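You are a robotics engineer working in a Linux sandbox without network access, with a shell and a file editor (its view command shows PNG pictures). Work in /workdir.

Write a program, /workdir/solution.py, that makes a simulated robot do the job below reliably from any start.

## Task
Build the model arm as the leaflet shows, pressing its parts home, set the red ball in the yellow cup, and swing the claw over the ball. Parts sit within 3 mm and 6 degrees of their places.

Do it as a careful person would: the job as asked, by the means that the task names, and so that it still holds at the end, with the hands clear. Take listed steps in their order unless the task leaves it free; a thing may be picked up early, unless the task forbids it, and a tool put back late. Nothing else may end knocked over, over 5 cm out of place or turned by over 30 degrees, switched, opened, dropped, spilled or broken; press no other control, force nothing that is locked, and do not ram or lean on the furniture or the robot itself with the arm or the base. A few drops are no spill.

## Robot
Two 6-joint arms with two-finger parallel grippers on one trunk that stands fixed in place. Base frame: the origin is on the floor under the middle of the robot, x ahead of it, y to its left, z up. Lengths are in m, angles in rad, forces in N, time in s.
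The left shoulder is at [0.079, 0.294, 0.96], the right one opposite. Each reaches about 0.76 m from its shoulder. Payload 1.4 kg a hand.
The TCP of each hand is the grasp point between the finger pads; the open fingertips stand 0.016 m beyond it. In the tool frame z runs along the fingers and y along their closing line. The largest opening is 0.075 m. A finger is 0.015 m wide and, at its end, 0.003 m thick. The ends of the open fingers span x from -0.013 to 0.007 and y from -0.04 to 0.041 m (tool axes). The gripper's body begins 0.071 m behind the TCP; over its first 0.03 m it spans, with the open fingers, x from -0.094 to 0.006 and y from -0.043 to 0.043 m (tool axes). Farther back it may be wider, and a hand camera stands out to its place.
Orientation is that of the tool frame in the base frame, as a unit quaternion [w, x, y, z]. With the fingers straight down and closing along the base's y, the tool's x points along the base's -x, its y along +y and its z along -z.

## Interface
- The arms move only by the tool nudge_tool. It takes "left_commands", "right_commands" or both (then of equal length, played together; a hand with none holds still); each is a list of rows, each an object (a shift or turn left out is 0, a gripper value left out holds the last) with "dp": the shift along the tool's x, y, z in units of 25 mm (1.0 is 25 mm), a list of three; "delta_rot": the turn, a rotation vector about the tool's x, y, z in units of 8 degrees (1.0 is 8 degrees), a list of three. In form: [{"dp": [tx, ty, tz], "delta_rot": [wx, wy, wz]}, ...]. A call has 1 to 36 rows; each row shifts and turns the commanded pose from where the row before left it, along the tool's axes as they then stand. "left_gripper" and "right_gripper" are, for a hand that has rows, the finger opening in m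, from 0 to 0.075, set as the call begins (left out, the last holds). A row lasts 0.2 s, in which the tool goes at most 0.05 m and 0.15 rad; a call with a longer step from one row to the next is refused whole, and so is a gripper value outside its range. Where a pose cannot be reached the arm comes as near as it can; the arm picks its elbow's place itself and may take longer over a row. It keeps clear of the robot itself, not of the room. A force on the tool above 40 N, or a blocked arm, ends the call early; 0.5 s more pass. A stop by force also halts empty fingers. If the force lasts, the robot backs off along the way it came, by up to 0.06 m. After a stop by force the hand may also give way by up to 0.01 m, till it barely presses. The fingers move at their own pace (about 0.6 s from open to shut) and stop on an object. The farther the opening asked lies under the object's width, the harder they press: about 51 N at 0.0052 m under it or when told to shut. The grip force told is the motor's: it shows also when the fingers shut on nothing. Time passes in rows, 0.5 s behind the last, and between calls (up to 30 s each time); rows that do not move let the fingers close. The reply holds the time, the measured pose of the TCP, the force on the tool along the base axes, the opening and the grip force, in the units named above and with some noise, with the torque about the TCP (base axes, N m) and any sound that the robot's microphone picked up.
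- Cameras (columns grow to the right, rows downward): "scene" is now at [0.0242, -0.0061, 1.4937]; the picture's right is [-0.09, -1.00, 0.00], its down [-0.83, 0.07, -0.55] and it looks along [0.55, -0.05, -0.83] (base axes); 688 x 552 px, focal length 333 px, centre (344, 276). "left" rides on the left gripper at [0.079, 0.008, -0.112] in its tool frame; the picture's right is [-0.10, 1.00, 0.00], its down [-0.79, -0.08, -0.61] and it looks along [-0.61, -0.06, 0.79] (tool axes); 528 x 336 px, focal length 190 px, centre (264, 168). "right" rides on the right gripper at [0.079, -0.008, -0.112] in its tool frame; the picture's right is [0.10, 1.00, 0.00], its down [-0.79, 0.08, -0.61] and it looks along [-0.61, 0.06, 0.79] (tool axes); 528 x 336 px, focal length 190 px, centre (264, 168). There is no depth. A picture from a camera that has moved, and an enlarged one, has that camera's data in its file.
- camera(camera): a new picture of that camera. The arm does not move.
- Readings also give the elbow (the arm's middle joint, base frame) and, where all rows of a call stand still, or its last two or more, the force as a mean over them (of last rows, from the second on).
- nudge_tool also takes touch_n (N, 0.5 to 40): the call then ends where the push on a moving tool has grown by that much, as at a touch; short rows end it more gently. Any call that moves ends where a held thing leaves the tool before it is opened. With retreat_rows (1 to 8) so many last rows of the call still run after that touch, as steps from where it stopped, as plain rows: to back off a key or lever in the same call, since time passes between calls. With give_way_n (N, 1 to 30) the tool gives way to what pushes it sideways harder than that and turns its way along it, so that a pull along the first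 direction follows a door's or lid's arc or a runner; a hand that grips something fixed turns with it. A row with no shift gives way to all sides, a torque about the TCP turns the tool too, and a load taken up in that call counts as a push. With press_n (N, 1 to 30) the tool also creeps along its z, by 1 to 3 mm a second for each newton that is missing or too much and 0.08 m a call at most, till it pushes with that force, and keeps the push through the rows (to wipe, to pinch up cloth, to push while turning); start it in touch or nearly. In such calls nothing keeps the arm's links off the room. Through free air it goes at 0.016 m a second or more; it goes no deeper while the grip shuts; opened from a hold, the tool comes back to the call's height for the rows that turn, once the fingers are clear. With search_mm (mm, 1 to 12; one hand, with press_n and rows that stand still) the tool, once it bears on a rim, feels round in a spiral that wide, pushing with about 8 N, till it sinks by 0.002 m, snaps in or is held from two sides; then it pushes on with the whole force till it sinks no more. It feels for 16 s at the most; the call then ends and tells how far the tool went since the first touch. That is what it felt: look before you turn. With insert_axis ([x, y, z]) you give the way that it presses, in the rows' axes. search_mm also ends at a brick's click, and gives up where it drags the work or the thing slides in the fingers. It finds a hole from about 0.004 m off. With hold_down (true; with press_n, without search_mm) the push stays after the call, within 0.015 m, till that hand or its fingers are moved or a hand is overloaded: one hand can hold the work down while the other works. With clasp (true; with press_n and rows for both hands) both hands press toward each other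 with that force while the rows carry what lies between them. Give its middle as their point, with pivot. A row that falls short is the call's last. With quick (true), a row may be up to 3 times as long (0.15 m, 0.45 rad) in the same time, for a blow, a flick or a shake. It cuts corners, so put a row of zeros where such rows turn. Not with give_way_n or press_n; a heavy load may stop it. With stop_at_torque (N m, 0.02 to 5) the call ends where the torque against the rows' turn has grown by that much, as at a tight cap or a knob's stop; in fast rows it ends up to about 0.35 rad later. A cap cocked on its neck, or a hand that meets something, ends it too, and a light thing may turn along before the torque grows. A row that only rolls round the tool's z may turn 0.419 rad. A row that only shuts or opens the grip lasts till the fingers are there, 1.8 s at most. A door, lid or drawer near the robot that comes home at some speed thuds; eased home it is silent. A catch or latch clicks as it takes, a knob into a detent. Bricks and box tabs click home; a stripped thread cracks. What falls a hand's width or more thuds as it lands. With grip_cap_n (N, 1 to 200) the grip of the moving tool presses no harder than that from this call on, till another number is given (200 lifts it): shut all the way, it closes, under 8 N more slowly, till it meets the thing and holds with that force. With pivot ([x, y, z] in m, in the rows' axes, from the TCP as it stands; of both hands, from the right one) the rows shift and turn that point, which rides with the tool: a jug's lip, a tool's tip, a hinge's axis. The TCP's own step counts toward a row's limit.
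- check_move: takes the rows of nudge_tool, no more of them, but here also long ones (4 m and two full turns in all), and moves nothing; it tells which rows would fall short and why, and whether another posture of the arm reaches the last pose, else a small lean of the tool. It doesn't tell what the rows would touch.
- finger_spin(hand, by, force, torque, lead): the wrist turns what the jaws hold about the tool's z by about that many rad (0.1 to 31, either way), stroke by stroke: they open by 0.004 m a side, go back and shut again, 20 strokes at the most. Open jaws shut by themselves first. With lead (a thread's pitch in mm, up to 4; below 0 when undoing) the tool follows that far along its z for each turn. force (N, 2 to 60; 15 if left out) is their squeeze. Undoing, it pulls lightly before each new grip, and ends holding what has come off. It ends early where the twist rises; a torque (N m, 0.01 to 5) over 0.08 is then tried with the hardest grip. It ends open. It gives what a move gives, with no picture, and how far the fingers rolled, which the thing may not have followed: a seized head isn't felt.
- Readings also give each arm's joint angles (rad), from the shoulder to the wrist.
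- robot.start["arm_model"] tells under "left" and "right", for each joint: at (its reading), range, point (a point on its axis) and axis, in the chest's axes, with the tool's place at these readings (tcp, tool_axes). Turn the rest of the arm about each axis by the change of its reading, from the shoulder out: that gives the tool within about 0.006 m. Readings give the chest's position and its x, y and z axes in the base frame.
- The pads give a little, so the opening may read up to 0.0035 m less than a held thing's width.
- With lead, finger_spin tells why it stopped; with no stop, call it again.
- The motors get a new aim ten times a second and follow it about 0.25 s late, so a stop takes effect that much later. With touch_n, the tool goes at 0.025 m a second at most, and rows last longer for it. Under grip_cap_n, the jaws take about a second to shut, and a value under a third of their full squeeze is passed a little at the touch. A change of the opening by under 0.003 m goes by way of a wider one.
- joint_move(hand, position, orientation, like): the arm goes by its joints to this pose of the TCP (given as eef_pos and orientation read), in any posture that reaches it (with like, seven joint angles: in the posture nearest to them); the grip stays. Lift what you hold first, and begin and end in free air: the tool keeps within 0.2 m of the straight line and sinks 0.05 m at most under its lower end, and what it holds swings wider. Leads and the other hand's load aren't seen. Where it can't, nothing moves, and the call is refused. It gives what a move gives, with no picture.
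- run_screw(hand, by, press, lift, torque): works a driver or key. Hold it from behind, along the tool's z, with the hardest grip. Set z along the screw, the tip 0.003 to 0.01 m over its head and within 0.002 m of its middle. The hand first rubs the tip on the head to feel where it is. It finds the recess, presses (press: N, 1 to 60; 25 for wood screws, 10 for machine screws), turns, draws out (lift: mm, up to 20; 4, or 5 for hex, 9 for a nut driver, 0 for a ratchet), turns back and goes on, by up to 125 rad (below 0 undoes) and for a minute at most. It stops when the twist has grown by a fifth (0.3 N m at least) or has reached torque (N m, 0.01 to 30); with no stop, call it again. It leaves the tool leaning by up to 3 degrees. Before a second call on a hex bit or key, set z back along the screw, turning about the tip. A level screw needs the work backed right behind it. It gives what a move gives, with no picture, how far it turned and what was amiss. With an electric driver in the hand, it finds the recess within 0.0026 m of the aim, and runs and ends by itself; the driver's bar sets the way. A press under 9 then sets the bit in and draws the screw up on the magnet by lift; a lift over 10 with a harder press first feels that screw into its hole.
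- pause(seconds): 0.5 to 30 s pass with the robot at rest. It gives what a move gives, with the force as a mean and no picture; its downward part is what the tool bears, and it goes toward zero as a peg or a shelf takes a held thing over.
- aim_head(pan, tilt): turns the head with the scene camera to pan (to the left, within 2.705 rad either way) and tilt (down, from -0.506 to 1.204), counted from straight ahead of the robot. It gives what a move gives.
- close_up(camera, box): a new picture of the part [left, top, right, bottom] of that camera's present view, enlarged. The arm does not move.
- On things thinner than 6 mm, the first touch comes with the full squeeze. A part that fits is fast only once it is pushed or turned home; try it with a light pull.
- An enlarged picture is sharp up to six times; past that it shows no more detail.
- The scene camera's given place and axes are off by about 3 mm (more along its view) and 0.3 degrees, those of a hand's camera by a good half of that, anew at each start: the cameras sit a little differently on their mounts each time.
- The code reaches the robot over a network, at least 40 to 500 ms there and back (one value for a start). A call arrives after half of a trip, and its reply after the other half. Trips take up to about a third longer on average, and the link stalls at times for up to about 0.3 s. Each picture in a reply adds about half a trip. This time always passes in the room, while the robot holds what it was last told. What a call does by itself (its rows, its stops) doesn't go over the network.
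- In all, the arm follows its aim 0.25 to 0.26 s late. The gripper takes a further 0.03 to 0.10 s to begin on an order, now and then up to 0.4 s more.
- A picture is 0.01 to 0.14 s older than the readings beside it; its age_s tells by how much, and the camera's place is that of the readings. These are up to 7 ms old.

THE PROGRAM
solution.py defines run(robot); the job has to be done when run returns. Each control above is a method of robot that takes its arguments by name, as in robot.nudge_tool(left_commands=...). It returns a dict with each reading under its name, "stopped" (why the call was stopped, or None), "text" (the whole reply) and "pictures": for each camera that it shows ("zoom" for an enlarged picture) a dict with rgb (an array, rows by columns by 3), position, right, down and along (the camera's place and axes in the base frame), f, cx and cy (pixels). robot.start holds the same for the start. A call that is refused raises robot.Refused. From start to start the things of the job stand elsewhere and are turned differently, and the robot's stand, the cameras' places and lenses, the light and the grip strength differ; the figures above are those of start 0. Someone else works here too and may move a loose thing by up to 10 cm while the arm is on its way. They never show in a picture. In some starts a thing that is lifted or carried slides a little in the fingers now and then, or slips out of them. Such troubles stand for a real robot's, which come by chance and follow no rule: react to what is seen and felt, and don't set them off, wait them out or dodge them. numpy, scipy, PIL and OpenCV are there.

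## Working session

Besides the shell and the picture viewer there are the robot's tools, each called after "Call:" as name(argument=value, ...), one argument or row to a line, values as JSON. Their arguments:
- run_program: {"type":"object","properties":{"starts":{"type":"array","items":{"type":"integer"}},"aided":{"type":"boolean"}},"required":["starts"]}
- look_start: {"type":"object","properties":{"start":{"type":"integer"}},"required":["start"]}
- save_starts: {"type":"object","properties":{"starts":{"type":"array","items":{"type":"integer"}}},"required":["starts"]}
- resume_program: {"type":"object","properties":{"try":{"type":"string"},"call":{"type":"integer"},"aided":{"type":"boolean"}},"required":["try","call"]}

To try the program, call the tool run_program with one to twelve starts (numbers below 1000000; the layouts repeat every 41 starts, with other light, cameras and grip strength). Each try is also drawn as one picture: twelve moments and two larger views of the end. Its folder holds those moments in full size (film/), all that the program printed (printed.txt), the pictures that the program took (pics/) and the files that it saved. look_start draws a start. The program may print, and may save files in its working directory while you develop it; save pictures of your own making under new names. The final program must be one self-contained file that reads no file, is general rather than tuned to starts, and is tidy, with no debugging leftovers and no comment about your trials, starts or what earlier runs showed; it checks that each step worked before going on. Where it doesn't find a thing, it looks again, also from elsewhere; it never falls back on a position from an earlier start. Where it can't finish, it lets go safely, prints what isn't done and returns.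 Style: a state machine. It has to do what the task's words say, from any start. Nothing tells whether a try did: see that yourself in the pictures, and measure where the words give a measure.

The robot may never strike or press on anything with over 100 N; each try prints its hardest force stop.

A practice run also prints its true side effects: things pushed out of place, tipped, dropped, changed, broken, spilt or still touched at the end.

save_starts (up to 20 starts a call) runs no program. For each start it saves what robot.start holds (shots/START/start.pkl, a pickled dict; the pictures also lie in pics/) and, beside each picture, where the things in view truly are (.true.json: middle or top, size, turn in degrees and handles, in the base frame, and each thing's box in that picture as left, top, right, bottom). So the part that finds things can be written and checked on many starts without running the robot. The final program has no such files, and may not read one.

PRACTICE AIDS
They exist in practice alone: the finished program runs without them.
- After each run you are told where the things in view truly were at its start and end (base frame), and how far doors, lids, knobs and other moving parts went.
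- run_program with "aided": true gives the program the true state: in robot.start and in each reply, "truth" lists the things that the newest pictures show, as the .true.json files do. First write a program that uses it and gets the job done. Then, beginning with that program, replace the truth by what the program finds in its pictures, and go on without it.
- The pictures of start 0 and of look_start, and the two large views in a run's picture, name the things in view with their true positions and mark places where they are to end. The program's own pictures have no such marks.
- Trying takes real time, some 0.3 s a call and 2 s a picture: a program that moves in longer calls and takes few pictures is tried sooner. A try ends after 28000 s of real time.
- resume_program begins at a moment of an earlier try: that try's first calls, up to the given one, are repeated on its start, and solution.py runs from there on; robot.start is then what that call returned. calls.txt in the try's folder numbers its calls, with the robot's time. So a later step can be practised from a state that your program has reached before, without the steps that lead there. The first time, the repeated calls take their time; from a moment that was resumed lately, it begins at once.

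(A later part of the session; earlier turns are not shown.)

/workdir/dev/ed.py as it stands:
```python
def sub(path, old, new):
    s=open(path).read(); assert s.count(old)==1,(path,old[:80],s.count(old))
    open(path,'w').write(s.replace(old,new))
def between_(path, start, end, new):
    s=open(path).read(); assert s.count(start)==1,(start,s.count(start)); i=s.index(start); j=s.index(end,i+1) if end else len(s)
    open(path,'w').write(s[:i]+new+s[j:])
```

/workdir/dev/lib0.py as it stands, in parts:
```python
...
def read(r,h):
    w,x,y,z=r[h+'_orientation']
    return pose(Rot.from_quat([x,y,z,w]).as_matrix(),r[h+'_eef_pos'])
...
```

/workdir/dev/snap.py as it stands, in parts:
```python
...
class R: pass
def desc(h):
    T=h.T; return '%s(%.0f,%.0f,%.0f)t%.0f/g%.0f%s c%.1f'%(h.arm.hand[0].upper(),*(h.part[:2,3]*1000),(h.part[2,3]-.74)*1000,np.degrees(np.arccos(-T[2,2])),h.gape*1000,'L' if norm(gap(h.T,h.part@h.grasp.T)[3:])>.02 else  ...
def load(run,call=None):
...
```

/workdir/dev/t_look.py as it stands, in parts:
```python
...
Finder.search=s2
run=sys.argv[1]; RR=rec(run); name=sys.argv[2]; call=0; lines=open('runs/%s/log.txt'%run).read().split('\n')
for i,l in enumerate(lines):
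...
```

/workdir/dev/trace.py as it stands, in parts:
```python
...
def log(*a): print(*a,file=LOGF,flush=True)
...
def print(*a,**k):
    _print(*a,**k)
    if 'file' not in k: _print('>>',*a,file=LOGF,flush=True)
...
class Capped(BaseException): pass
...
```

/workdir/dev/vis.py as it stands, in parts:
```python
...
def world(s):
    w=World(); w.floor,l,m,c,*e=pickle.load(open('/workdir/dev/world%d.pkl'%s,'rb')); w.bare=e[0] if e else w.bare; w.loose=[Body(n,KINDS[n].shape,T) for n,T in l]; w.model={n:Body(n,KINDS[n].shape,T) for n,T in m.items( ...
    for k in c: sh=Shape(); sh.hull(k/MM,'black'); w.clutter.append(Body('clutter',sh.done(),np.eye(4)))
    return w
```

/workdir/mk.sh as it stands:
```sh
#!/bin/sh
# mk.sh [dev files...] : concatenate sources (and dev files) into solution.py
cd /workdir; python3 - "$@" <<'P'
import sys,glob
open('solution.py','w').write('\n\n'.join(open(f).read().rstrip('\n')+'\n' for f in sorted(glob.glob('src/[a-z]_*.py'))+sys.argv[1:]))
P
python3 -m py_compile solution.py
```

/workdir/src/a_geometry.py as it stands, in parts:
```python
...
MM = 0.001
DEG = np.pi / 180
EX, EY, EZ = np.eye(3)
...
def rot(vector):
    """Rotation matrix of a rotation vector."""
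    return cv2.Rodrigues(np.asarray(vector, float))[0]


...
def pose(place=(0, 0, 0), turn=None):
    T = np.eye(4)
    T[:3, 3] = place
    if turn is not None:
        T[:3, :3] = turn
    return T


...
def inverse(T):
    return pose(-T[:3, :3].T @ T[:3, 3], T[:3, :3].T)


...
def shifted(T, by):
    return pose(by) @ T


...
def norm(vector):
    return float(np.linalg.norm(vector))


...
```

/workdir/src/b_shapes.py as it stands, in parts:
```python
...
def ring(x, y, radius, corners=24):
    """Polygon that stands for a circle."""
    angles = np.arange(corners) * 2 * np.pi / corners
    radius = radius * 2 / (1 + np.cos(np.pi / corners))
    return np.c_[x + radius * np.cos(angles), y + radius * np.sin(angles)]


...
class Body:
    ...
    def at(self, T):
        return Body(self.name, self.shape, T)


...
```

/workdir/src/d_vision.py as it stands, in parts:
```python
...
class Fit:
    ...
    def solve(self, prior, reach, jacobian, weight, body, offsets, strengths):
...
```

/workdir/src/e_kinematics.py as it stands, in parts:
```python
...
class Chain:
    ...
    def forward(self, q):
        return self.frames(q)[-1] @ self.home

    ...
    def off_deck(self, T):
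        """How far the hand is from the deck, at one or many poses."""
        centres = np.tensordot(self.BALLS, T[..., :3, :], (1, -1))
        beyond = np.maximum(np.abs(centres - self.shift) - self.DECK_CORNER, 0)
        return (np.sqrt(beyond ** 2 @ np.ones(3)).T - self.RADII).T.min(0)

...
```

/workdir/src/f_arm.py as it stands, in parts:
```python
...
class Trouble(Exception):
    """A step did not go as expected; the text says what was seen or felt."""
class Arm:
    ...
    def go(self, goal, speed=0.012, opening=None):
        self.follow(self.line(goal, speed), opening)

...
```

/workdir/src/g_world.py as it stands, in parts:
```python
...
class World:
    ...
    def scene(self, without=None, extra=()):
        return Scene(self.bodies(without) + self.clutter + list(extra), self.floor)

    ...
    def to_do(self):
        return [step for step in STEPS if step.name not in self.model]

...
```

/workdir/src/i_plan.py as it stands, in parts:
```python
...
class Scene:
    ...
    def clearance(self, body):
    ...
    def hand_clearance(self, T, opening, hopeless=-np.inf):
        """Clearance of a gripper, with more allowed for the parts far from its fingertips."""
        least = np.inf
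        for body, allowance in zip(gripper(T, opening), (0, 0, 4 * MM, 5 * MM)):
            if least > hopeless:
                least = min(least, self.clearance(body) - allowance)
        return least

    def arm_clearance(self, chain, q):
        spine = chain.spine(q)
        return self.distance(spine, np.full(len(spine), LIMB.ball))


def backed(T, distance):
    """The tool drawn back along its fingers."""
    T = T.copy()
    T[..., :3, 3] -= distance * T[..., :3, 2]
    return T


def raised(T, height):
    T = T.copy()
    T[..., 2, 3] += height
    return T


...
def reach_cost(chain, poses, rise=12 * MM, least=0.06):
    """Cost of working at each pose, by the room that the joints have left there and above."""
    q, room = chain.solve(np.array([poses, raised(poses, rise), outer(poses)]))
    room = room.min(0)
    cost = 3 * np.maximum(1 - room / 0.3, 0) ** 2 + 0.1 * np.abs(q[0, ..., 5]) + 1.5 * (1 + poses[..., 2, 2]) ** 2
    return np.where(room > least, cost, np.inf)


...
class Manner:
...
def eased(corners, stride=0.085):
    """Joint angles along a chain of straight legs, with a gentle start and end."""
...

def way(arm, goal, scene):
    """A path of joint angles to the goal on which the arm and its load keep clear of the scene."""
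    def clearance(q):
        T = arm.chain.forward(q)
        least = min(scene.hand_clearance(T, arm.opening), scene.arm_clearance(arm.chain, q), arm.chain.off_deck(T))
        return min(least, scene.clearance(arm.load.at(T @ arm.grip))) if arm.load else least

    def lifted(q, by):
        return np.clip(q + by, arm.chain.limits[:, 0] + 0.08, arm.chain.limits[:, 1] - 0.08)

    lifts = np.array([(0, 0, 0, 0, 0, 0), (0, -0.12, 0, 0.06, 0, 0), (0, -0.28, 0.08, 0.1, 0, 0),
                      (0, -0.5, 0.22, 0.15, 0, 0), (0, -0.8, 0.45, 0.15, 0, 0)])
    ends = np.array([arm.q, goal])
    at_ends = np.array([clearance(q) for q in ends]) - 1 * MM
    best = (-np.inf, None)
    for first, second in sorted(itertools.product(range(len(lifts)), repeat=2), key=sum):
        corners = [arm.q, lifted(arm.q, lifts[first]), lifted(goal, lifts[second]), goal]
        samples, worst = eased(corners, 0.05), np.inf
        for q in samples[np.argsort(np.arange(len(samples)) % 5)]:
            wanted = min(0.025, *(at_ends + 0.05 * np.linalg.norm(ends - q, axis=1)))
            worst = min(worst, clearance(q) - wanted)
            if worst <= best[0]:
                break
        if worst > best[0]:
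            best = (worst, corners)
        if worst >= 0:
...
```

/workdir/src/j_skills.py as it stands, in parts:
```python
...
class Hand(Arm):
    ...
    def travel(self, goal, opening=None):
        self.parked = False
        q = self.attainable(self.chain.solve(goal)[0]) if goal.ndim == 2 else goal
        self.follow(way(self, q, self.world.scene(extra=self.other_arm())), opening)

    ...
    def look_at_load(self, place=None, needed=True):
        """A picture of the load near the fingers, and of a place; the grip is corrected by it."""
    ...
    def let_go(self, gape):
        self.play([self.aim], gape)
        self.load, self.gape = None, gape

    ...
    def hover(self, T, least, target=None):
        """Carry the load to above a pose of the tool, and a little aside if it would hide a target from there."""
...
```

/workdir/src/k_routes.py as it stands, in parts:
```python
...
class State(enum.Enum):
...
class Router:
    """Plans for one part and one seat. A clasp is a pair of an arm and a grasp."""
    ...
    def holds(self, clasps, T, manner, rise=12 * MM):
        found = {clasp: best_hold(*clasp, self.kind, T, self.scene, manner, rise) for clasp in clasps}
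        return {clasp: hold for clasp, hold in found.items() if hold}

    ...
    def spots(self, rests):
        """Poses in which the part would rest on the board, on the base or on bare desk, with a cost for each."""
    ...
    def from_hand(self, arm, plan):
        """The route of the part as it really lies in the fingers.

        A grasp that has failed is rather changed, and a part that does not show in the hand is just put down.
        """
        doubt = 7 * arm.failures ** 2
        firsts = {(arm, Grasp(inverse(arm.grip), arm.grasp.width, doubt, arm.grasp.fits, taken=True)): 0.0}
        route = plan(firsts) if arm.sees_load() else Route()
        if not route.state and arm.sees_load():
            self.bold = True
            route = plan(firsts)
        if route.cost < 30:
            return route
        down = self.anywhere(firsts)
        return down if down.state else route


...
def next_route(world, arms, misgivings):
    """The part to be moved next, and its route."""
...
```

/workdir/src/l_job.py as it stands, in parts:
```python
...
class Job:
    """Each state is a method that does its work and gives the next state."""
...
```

```bash
cd /workdir && export OMP_NUM_THREADS=1 OPENBLAS_NUM_THREADS=1 && grep -c "tight way" runs/03[01]_*/log.txt | tr '\n' ' '; grep -h "tight way" runs/03[01]_*/log.txt | sort | uniq | head -40; cat > /tmp/e2.py <<'E'
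exec(open('dev/ed.py').read())
p='src/i_plan.py'
between_(p,'    def lifted(q, by):','        samples, worst','''    def exits(q):
        """Ways of leaving a posture: by raising the arm, or first the tool straight up."""
        above, room = arm.chain.solve(np.array([raised(arm.chain.forward(q), rise) for rise in (0.06, 0.12)]))
        low, high = arm.chain.limits.T + [[0.08], [-0.08]]
        return ([[q, np.clip(q + lift, low, high)] for lift in LIFTS]
                + [[q, up, np.clip(up + lift, low, high)] for up in above[room > 0.05] for lift in LIFTS[::2]])

    ends = np.array([arm.q, goal])
    at_ends = np.array([clearance(q) for q in ends]) - 1 * MM
    best = (-np.inf, None)
    pairs = itertools.product(*(enumerate(exits(q)) for q in ends))
    for (_, leaving), (_, arriving) in sorted(pairs, key=lambda pair: pair[0][0] + pair[1][0]):
        corners = leaving + arriving[::-1]
''')
sub(p,'''def way(arm, goal, scene):''','''LIFTS = np.array([(0, 0, 0, 0, 0, 0), (0, -0.12, 0, 0.06, 0, 0), (0, -0.28, 0.08, 0.1, 0, 0),
                  (0, -0.5, 0.22, 0.15, 0, 0), (0, -0.8, 0.45, 0.15, 0, 0)])


def way(arm, goal, scene):''')
sub('src/k_routes.py','doubt = 7 * arm.failures ** 2','doubt = 8 * arm.failures ** 2')
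E
cat dev/ed.py; python3 /tmp/e2.py; sed -n '/^LIFTS/,$p' src/i_plan.py
cat > dev/t_way.py <<'E'
exec(open('dev/snap.py').read().split("if __name__")[0])
def prof(arm,path,scene):
    c=[]
    for q in np.r_[[arm.q],path]:
        T=arm.chain.forward(q); c.append((min(scene.hand_clearance(T,arm.opening),scene.arm_clearance(arm.chain,q)),scene.clearance(arm.load.at(T@arm.grip)) if arm.load else 1))
    return (np.array(c)*1000).round().astype(int).T
for a in sys.argv[1:]:
    run,c=a.split(':'); w,arms=load(run,int(c)); arm=[h for h in arms if h.load][0]; arm.opening=arm.grasp.width; arm.partner.parked=True
    part,r=next_route(w,arms,{}); h=r.holds[0]; print(a,r.state,desc(h))
    def fo(path,*k): print(prof(arm,path,w.scene()))
    arm.follow=fo; t=time.time()
    try: arm.hover(h.T,w.to_do()[0].travel+.012 if r.state==State.MOUNT else .012,w.model[w.to_do()[0].parent] if r.state==State.MOUNT else None)
    except Trouble as e: print(e)
    print('%.1fs'%(time.time()-t))
E
python3 dev/t_way.py 031_start46:492 031_start52:411 030_start112:548 030_start117:545
```

```text
runs/030_start112/log.txt:0 runs/030_start117/log.txt:1 runs/030_start121/log.txt:0 runs/030_start41/log.txt:0 runs/030_start43/log.txt:0 runs/030_start44/log.txt:0 runs/030_start45/log.txt:0 runs/030_start47/log.txt:0 runs/030_start50/log.txt:0 runs/030_start51/log.txt:0 runs/030_start54/log.txt:0 runs/030_start58/log.txt:0 runs/031_start42/log.txt:0 runs/031_start46/log.txt:0 runs/031_start48/log.txt:0 runs/031_start49/log.txt:0 runs/031_start52/log.txt:0 runs/031_start53/log.txt:0 runs/031_start55/log.txt:0 runs/031_start56/log.txt:1 runs/031_start57/log.txt:0 runs/031_start59/log.txt:0 runs/031_start60/log.txt:0 runs/031_start88/log.txt:0   ~~ tight way: hand -2 load 6 (ends 5 7)
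  ~~ tight way: hand 5 load 23 (ends 8 32)
def sub(path, old, new):
    s=open(path).read(); assert s.count(old)==1,(path,old[:80],s.count(old))
    open(path,'w').write(s.replace(old,new))
def between_(path, start, end, new):
    s=open(path).read(); assert s.count(start)==1,(start,s.count(start)); i=s.index(start); j=s.index(end,i+1) if end else len(s)
    open(path,'w').write(s[:i]+new+s[j:])
LIFTS = np.array([(0, 0, 0, 0, 0, 0), (0, -0.12, 0, 0.06, 0, 0), (0, -0.28, 0.08, 0.1, 0, 0),
                  (0, -0.5, 0.22, 0.15, 0, 0), (0, -0.8, 0.45, 0.15, 0, 0)])


def way(arm, goal, scene):
    """A path of joint angles to the goal on which the arm and its load keep clear of the scene."""
    def clearance(q):
        T = arm.chain.forward(q)
        least = min(scene.hand_clearance(T, arm.opening), scene.arm_clearance(arm.chain, q), arm.chain.off_deck(T))
        return min(least, scene.clearance(arm.load.at(T @ arm.grip))) if arm.load else least

    def exits(q):
        """Ways of leaving a posture: by raising the arm, or first the tool straight up."""
        above, room = arm.chain.solve(np.array([raised(arm.chain.forward(q), rise) for rise in (0.06, 0.12)]))
        low, high = arm.chain.limits.T + [[0.08], [-0.08]]
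        return ([[q, np.clip(q + lift, low, high)] for lift in LIFTS]
                + [[q, up, np.clip(up + lift, low, high)] for up in above[room > 0.05] for lift in LIFTS[::2]])

    ends = np.array([arm.q, goal])
    at_ends = np.array([clearance(q) for q in ends]) - 1 * MM
    best = (-np.inf, None)
    pairs = itertools.product(*(enumerate(exits(q)) for q in ends))
    for (_, leaving), (_, arriving) in sorted(pairs, key=lambda pair: pair[0][0] + pair[1][0]):
        corners = leaving + arriving[::-1]
        samples, worst = eased(corners, 0.05), np.inf
        for q in samples[np.argsort(np.arange(len(samples)) % 5)]:
            wanted = min(0.025, *(at_ends + 0.05 * np.linalg.norm(ends - q, axis=1)))
            worst = min(worst, clearance(q) - wanted)
            if worst <= best[0]:
                break
        if worst > best[0]:
            best = (worst, corners)
        if worst >= 0:
            break
    if best[0] < -0.02:
        raise Trouble(f"there is no free way for the {arm.hand} arm")
    return eased(best[1])
031_start46:492 State.STAGE R(395,142,22)t9/g25 c0.6
there is no free way for the right arm
2.6s
031_start52:411 State.STAGE R(371,111,13)t26/g34 c0.2
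there is no free way for the right arm
3.5s
030_start112:548 State.MOUNT R(456,-100,31)t0/g70 c0.1
[[29 31 35 35 35 35 35 35 35 35 35 35 35 35 35 35 35 35 35 35 35 35 33 33]
 [33 35 36 40 40 40 40 40 40 40 40 40 40 40 40 40 40 40 40 22 40 40 40 40]]
2.2s
030_start117:545 State.MOUNT R(353,-302,27)t10/g70 c0.1
there is no free way for the right arm
2.5s
```

```bash
cd /workdir && export OMP_NUM_THREADS=1 OPENBLAS_NUM_THREADS=1 && cat > /tmp/t.py <<'E'
exec(open('dev/t_way.py').read().split("for a in sys")[0])
def way2(arm,goal,scene):
    print('q',arm.q.round(2),'goal',goal.round(2),arm.T[:3,3],arm.chain.forward(goal)[:3,3], [round(float(arm.chain.solve(raised(arm.chain.forward(q),r))[1]),2) for q in (arm.q,goal) for r in(.06,.12)])
    for l in LIFTS[[0,2,4]]:
        p=eased([arm.q,arm.q+l,goal+l,goal],.12); print(prof(arm,p,scene)); print('   deck',[int(arm.chain.off_deck(arm.chain.forward(q))*1000) for q in p])
    raise Trouble('x')
way=way2
exec("for a in sys"+open('dev/t_way.py').read().split("for a in sys")[1])
E
python3 /tmp/t.py 031_start46:492 031_start52:411 030_start117:545
```

```text
031_start46:492 State.STAGE R(395,142,22)t9/g25 c0.6
q [-0.2   0.94  1.17  0.9   1.41  0.95] goal [0.77 1.   1.03 0.96 1.52 1.3 ] [ 0.54 -0.33  0.81] [0.39 0.09 0.81] [0.45, 0.21, 0.33, 0.05]
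[[ 17  14 -10 -19 -20 -14  11  19  -7   8  22  29]
 [ 23  23  23  19   9  22  13 -11  -5  15  31  31]]
   deck [305, 306, 302, 293, 278, 259, 235, 206, 173, 149, 137]
[[17 25 25 35 22  2  3 19 27 35 35 35 35 35 35 29]
 [23 40 15 -5 -6 -2  7 26 40 40 40 40 40 40 40 31]]
   deck [305, 305, 302, 306, 309, 301, 289, 272, 251, 227, 196, 172, 154, 141, 137]
[[17 24 25 35 35 35 35 35 35 35 35 35 35 35 35 35 35 35 35 35 35 35 35 35 29]
 [23 33 20 -2  4 29 40 40 40 40 40 40 40 40 40 40 40 40 40 40 40 40 40 40 31]]
   deck [303, 300, 291, 283, 275, 267, 256, 246, 249, 248, 243, 234, 221, 206, 188, 169, 163, 160, 159, 160, 162, 147, 139, 137]
x
0.1s
031_start52:411 State.STAGE R(371,111,13)t26/g34 c0.2
q [-0.16  1.1   1.    1.05  1.07  1.93] goal [ 1.17  1.14  0.88  1.2   2.03 -1.44] [ 0.59 -0.26  0.81] [0.36 0.11 0.81] [0.15, 0.08, 0.16, 0.03]
[[ 10   5  -7 -14 -27 -26 -24  -6   2   2  -7  -6  -8   2   1  10  26  35  35  35  35  35]
 [ 34  37  26  14   6  -3  -7  -7  -8  -7  -9  -8  -8  -7  -7   1   8 -11   7  24  38  40]]
   deck [320, 320, 318, 315, 310, 282, 252, 227, 207, 193, 186, 183, 186, 192, 173, 152, 130, 106, 81, 64, 55]
[[10  7  5  4  0 -4  1  7  4  9 13 15 17 27 35 35 35 35 35 35 35 35 35 35 35 35]
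 [34 24  3 -7 -8 -3  3  2  1 -2 -2  1  6 13 25 40 40 40 40 40 40 40 40 40 40 40]]
   deck [319, 316, 314, 314, 312, 309, 305, 290, 271, 246, 226, 213, 206, 205, 205, 194, 175, 156, 137, 117, 98, 77, 59, 55, 55]
[[10  9  2 -4 11 35 35 35 35 35 35 35 35 35 35 35 35 35 35 35 35 35 35 35 35 35 35 35 35 35 35 35 35 35 35]
 [34 25  4 -7 -7 15 40 40 40 40 40 40 40 39 35 33 35 34 34 37 40 40 40 40 40 40 40 40 40 40 40 40 40 40 40]]
   deck [317, 312, 305, 298, 291, 284, 277, 272, 271, 268, 260, 245, 229, 216, 204, 194, 186, 182, 179, 178, 179, 180, 181, 175, 169, 164, 148, 127, 105, 84, 66, 55, 54, 55]
x
0.3s
030_start117:545 State.MOUNT R(353,-302,27)t10/g70 c0.1
q [-0.29  0.92  1.23  1.13  1.67 -0.62] goal [ 0.18  0.46  1.86  0.97  1.65 -0.48] [ 0.42 -0.45  0.81] [ 0.33 -0.28  0.84] [0.18, -0.04, 0.31, 0.09]
[[  9   9 -12 -22 -19 -14  18  16  15]
 [ 19  18  -1  -1   2   1   7  27  31]]
   deck [199, 196, 192, 185, 174, 154, 139, 131]
[[  9   6   2  -4  -7  -3   1   0  17  30  20  16  15]
 [ 19   7   4  -3 -17 -24 -18  -5  20  25  20  23  31]]
   deck [202, 207, 206, 199, 187, 171, 151, 127, 113, 121, 128, 131]
[[  9   5  -2  -7  -3   9  27  35  35  35  35  35  35  35  35  35  35  35  26  21  16  15]
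 [ 19   8   1 -12 -14  -5  11  40  40  40  40  40  40  40  40  40  40  28  20  22  25  31]]
   deck [200, 200, 196, 184, 173, 163, 155, 146, 131, 112, 91, 67, 42, 45, 56, 70, 84, 99, 115, 126, 131]
x
0.2s
```

```bash
cd /workdir && export OMP_NUM_THREADS=1 OPENBLAS_NUM_THREADS=1 && cat > /tmp/e3.py <<'E'
exec(open('dev/ed.py').read())
p='src/i_plan.py'
between_(p,'    def exits(q):',None,'''    def lack(corners, hopeless=np.inf):
        """How much of the wanted clearance a chain of legs lacks."""
        samples, most = eased(corners, 0.05), 0.0
        for q in samples[np.argsort(np.arange(len(samples)) % 5)]:
            if most < hopeless:
                wanted = min(0.025, *(at_ends + 0.05 * np.linalg.norm(ends - q, axis=1)))
                most = max(most, wanted - clearance(q))
        return most

    def lifted(q, lift):
        return np.clip(q + LIFTS[lift], arm.chain.limits[:, 0] + 0.08, arm.chain.limits[:, 1] - 0.08)

    def aside(q):
        """A posture nearby from which the arm can be raised, if something overhangs it."""
        places, room = arm.chain.solve(np.array([shifted(arm.chain.forward(q), shift) for shift in SIDESTEPS]))
        return min([q, *places[room > 0.05]], key=lambda place: lack([q, place, lifted(place, 3)]))

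    ends = np.array([arm.q, goal])
    at_ends = np.array([clearance(q) for q in ends]) - 1 * MM
    least, best = np.inf, None
    for roundabout in (False, True):
        start, end = map(aside, ends) if roundabout and least > 0 else ends
        for first, second in sorted(itertools.product(range(len(LIFTS)), repeat=2), key=sum):
            corners = [arm.q, start, lifted(start, first), lifted(end, second), end, goal]
            lacking = lack(corners, least)
            if lacking < least:
                least, best = lacking, corners
    if least > 0.02:
        raise Trouble(f"there is no free way for the {arm.hand} arm")
    return eased(best)
''')
sub(p,'''(0, -0.8, 0.45, 0.15, 0, 0)])
''','''(0, -0.8, 0.45, 0.15, 0, 0)])
SIDESTEPS = [(0, 0, 0.06)] + [(x, y, 0.01) for reach in (0.04, 0.08) for x, y in ring(0, 0, reach, 8)]
''')
E
python3 /tmp/e3.py; python3 dev/t_way.py 031_start46:492 031_start52:411 030_start112:548 030_start117:545 031_start46:552 031_start49:27
```

```text
031_start46:492 State.STAGE R(395,142,22)t9/g25 c0.6
[[17 22 31 32 35 35 35 35 35 35 35 35 35 35 35 35 35 35 35 35 35 35 35 35 35 35 35 35 35 35 35 35 35 35 35 29]
 [23 25 29 25 28 27 27 29 40 40 40 40 40 40 40 40 40 40 40 40 40 40 40 40 40 40 40 40 40 40 40 40 40 40 40 31]]
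3.3s
031_start52:411 State.STAGE R(371,111,13)t26/g34 c0.2
[[10 16 25 34 35 35 35 35 35 35 35 35 35 35 35 35 35 35 35 35 35 35 35 35 35 35 35 35 35 35 35 35 35 35 35 35 35 35 35 35 35 35 35 35 35 35 35 35 35 35 35]
 [34 35 40 40 37 40 35 24 27 32 36 40 40 40 40 40 40 39 39 37 36 37 37 40 39 39 38 39 40 40 39 38 40 40 40 40 40 40 40 40 40 40 40 40 40 40 40 40 40 40 40]]
3.9s
030_start112:548 State.MOUNT R(456,-100,31)t0/g70 c0.1
[[29 29 33 35 35 35 35 35 35 35 35 35 35 35 35 35 35 35 35 35 35 35 35 35 35 35 35 35 35 35 35 33]
 [33 34 38 40 40 40 40 40 40 40 37 40 40 40 40 40 40 40 40 40 40 40 40 40 40 40 40 40 40 40 40 40]]
2.9s
030_start117:545 State.MOUNT R(353,-302,27)t10/g70 c0.1
[[ 9 10 14 17 20 23 23 20 21 23 35 35 35 35 35 35 35 35 35 35 35 35 35 35 35 35 35 35 35 29 20 15]
 [19 18 18 27 30 23 28 20 12 24 21 40 40 40 40 40 40 40 37 40 40 40 40 40 40 40 40 40 40 40 31 31]]
4.2s
031_start46:552 State.MOUNT R(558,-263,155)t30/g42 c0.2
[[35 35 35 35 35 35 35 35 35 35 35 35 35 35 35 35 35 35 35 35 35 35]
 [40 40 40 40 40 40 40 40 40 40 40 38 35 36 40 40 40 40 40 30 13  7]]
0.3s
031_start49:27 State.STAGE L(432,100,2)t10/g58 c0.2
[[21 27 35 35 35 35 35 35 35 35 35 35 35 35 35 33 28]
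 [25 26 40 40 33 33 30 35 40 40 40 40 40 40 35 28 23]]
0.4s
```

```bash
cd /workdir && export OMP_NUM_THREADS=1 OPENBLAS_NUM_THREADS=1 && cat > dev/topple.py <<'E'
import os
TOPPLE=list({49:['blue','strut'],57:['controller','boom'],42:['orange','strut'],53:['blue','boom'],50:['controller','orange'],51:['blue','orange','green']}.get(int(os.getcwd().split('start')[-1]) if 'start' in os.getcwd() else -1,[]))
LAST=TOPPLE[-1] if TOPPLE else None
def topple_pose(job,h):
    part=h.load; ro=Router(job.world,job.hands,part,job.step,{}); K=ro.kind; sc=job.world.scene()
    places,costs=ro.spots(K.rests[2:4] if part.name=='controller' else K.rests[1:3]); axis=EY if part.name=='controller' else EX
    cand=[]
    for sg in (1,-1):
        T=raised(places@pose((0,0,0),rot(axis*sg*28*DEG))@inverse(h.grip),0.022); c=reach_cost(h.chain,T)+3*costs+np.where(T[:,2,2]<-.15,0,np.inf)
        cand+=[(c[i],T[i]) for i in np.argsort(c)[:600:4] if c[i]<np.inf]
    for c,T in sorted(cand,key=lambda p:p[0]):
        if min(sc.hand_clearance(x,h.grasp.width+.02) for x in(T,backed(T,.05)))>.004 and sc.clearance(part.at(T@h.grip))>.003 and sc.arm_clearance(h.chain,h.chain.solve(T)[0])>.01 and h.chain.solve(raised(T,.04))[1]>.05: return T
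_pick=Job.pick
def _pk(self):
    s=_pick(self); h=self.route.holds[0].arm
    if h.load.name in TOPPLE:
        T=topple_pose(self,h); log('== topple',h.load.name,T is not None)
        if T is not None:
            TOPPLE.remove(h.load.name); h.travel(raised(T,.04)); h.look_at_load(needed=False); h.go(T,.008); self.world.carried.remove(h.load); h.let_go(min(h.grasp.width+.02,.075)); h.go(backed(h.T,.05),.008)
            self.route=None; raise Trouble('practice: laid on its side')
    return s
Job.pick=_pk
_ins=Job.inspect
def _in(self):
    s=_ins(self)
    if LAST==self.step.kind and LAST!='x': raise Capped()
    return s
Job.inspect=_in
E
cat > /tmp/t.py <<'E'
exec(open('dev/snap.py').read().split("if __name__")[0])
src=open('dev/topple.py').read(); exec(src[src.index('def topple_pose'):src.index('_pick=Job')])
import re
for run in ('031_start49','031_start57','031_start42'):
  for l in open('runs/%s/log.txt'%run):
    m=re.match(r'== \d+ call (\d+) (MOUNT|STAGE) (blue|orange|strut|boom|controller|green)',l)
    if m:
        w,arms=load(run,int(m[1])); h=[a for a in arms if a.load][0]; j=R(); j.world=w; j.hands=arms; j.step=w.to_do()[0]; t=time.time(); T=topple_pose(j,h)
        print(run,m[2],m[3],h.hand,T is not None and ((T[:3,3]*1000).round(),T[2,2].round(2),(T@h.grip)[2,:3].round(2)),'%.0fs'%(time.time()-t),flush=True)
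E
timeout 500 python3 /tmp/t.py
```

```text
031_start49 STAGE blue left (array([570., 166., 788.]), np.float64(-0.43), array([0.  , 0.88, 0.47])) 0s
031_start49 MOUNT blue right (array([546., 162., 789.]), np.float64(-0.47), array([0.  , 0.88, 0.47])) 0s
031_start49 MOUNT controller left (array([528., 342., 797.]), np.float64(-0.41), array([0.88, 0.  , 0.47])) 0s
031_start49 MOUNT orange left (array([546., 296., 788.]), np.float64(-0.37), array([ 0.  , -0.88,  0.47])) 0s
031_start49 MOUNT strut right (array([548., 230., 793.]), np.float64(-0.38), array([0.  , 0.88, 0.47])) 0s
031_start49 MOUNT boom left (array([526., 296., 787.]), np.float64(-0.26), array([0.06, 0.88, 0.47])) 1s
031_start49 STAGE green left (array([514., 343., 790.]), np.float64(-0.46), array([ 0.  , -0.88,  0.47])) 0s
031_start49 MOUNT green right (array([429., 233., 788.]), np.float64(-0.44), array([ 0.  , -0.88,  0.47])) 0s
031_start57 MOUNT blue right (array([ 613., -297.,  787.]), np.float64(-0.48), array([ 0.  , -0.88,  0.47])) 0s
031_start57 STAGE controller left (array([529., 322., 794.]), np.float64(-0.46), array([ 0.88, -0.  ,  0.47])) 0s
031_start57 MOUNT controller right (array([529., 238., 799.]), np.float64(-0.41), array([-0.88,  0.  ,  0.47])) 0s
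031_start57 MOUNT orange right (array([ 662., -452.,  787.]), np.float64(-0.48), array([ 0.  , -0.88,  0.47])) 0s
031_start57 STAGE strut left (array([431., 369., 790.]), np.float64(-0.37), array([ 0.  , -0.88,  0.47])) 0s
031_start57 MOUNT strut right (array([ 655., -412.,  791.]), np.float64(-0.47), array([0.  , 0.88, 0.47])) 0s
031_start57 STAGE boom left (array([481., 341., 785.]), np.float64(-0.47), array([ 0.06, -0.88,  0.47])) 1s
031_start57 MOUNT boom right (array([457., 102., 789.]), np.float64(-0.42), array([0.06, 0.88, 0.47])) 1s
031_start57 MOUNT green right (array([431.,   1., 792.]), np.float64(-0.75), array([ 0.  , -0.88,  0.47])) 0s
031_start42 STAGE blue left (array([546.,   7., 790.]), np.float64(-0.4), array([0.  , 0.88, 0.47])) 0s
031_start42 MOUNT blue right (array([551.,  13., 788.]), np.float64(-0.43), array([ 0.  , -0.88,  0.47])) 0s
031_start42 STAGE controller left (array([531., 203., 799.]), np.float64(-0.44), array([ 0.88, -0.  ,  0.47])) 0s
031_start42 MOUNT controller right (array([410., 296., 794.]), np.float64(-0.46), array([-0.88,  0.  ,  0.47])) 0s
031_start42 STAGE orange left (array([508., 155., 790.]), np.float64(-0.47), array([ 0.  , -0.88,  0.47])) 0s
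031_start42 MOUNT orange right (array([524.,  41., 790.]), np.float64(-0.45), array([0.  , 0.88, 0.47])) 0s
031_start42 MOUNT strut right (array([538.,  92., 795.]), np.float64(-0.46), array([ 0.  , -0.88,  0.47])) 0s
031_start42 STAGE boom left (array([498., 133., 788.]), np.float64(-0.47), array([0.06, 0.88, 0.47])) 1s
031_start42 MOUNT boom right (array([482.,  73., 789.]), np.float64(-0.42), array([ 0.06, -0.88,  0.47])) 1s
031_start42 MOUNT green right (array([469., 123., 790.]), np.float64(-0.47), array([0.  , 0.88, 0.47])) 0s
```

```bash
cd /workdir && ./mk.sh dev/trace.py dev/topple.py && cp -r src bak/src032
```

```text
(no output)
```

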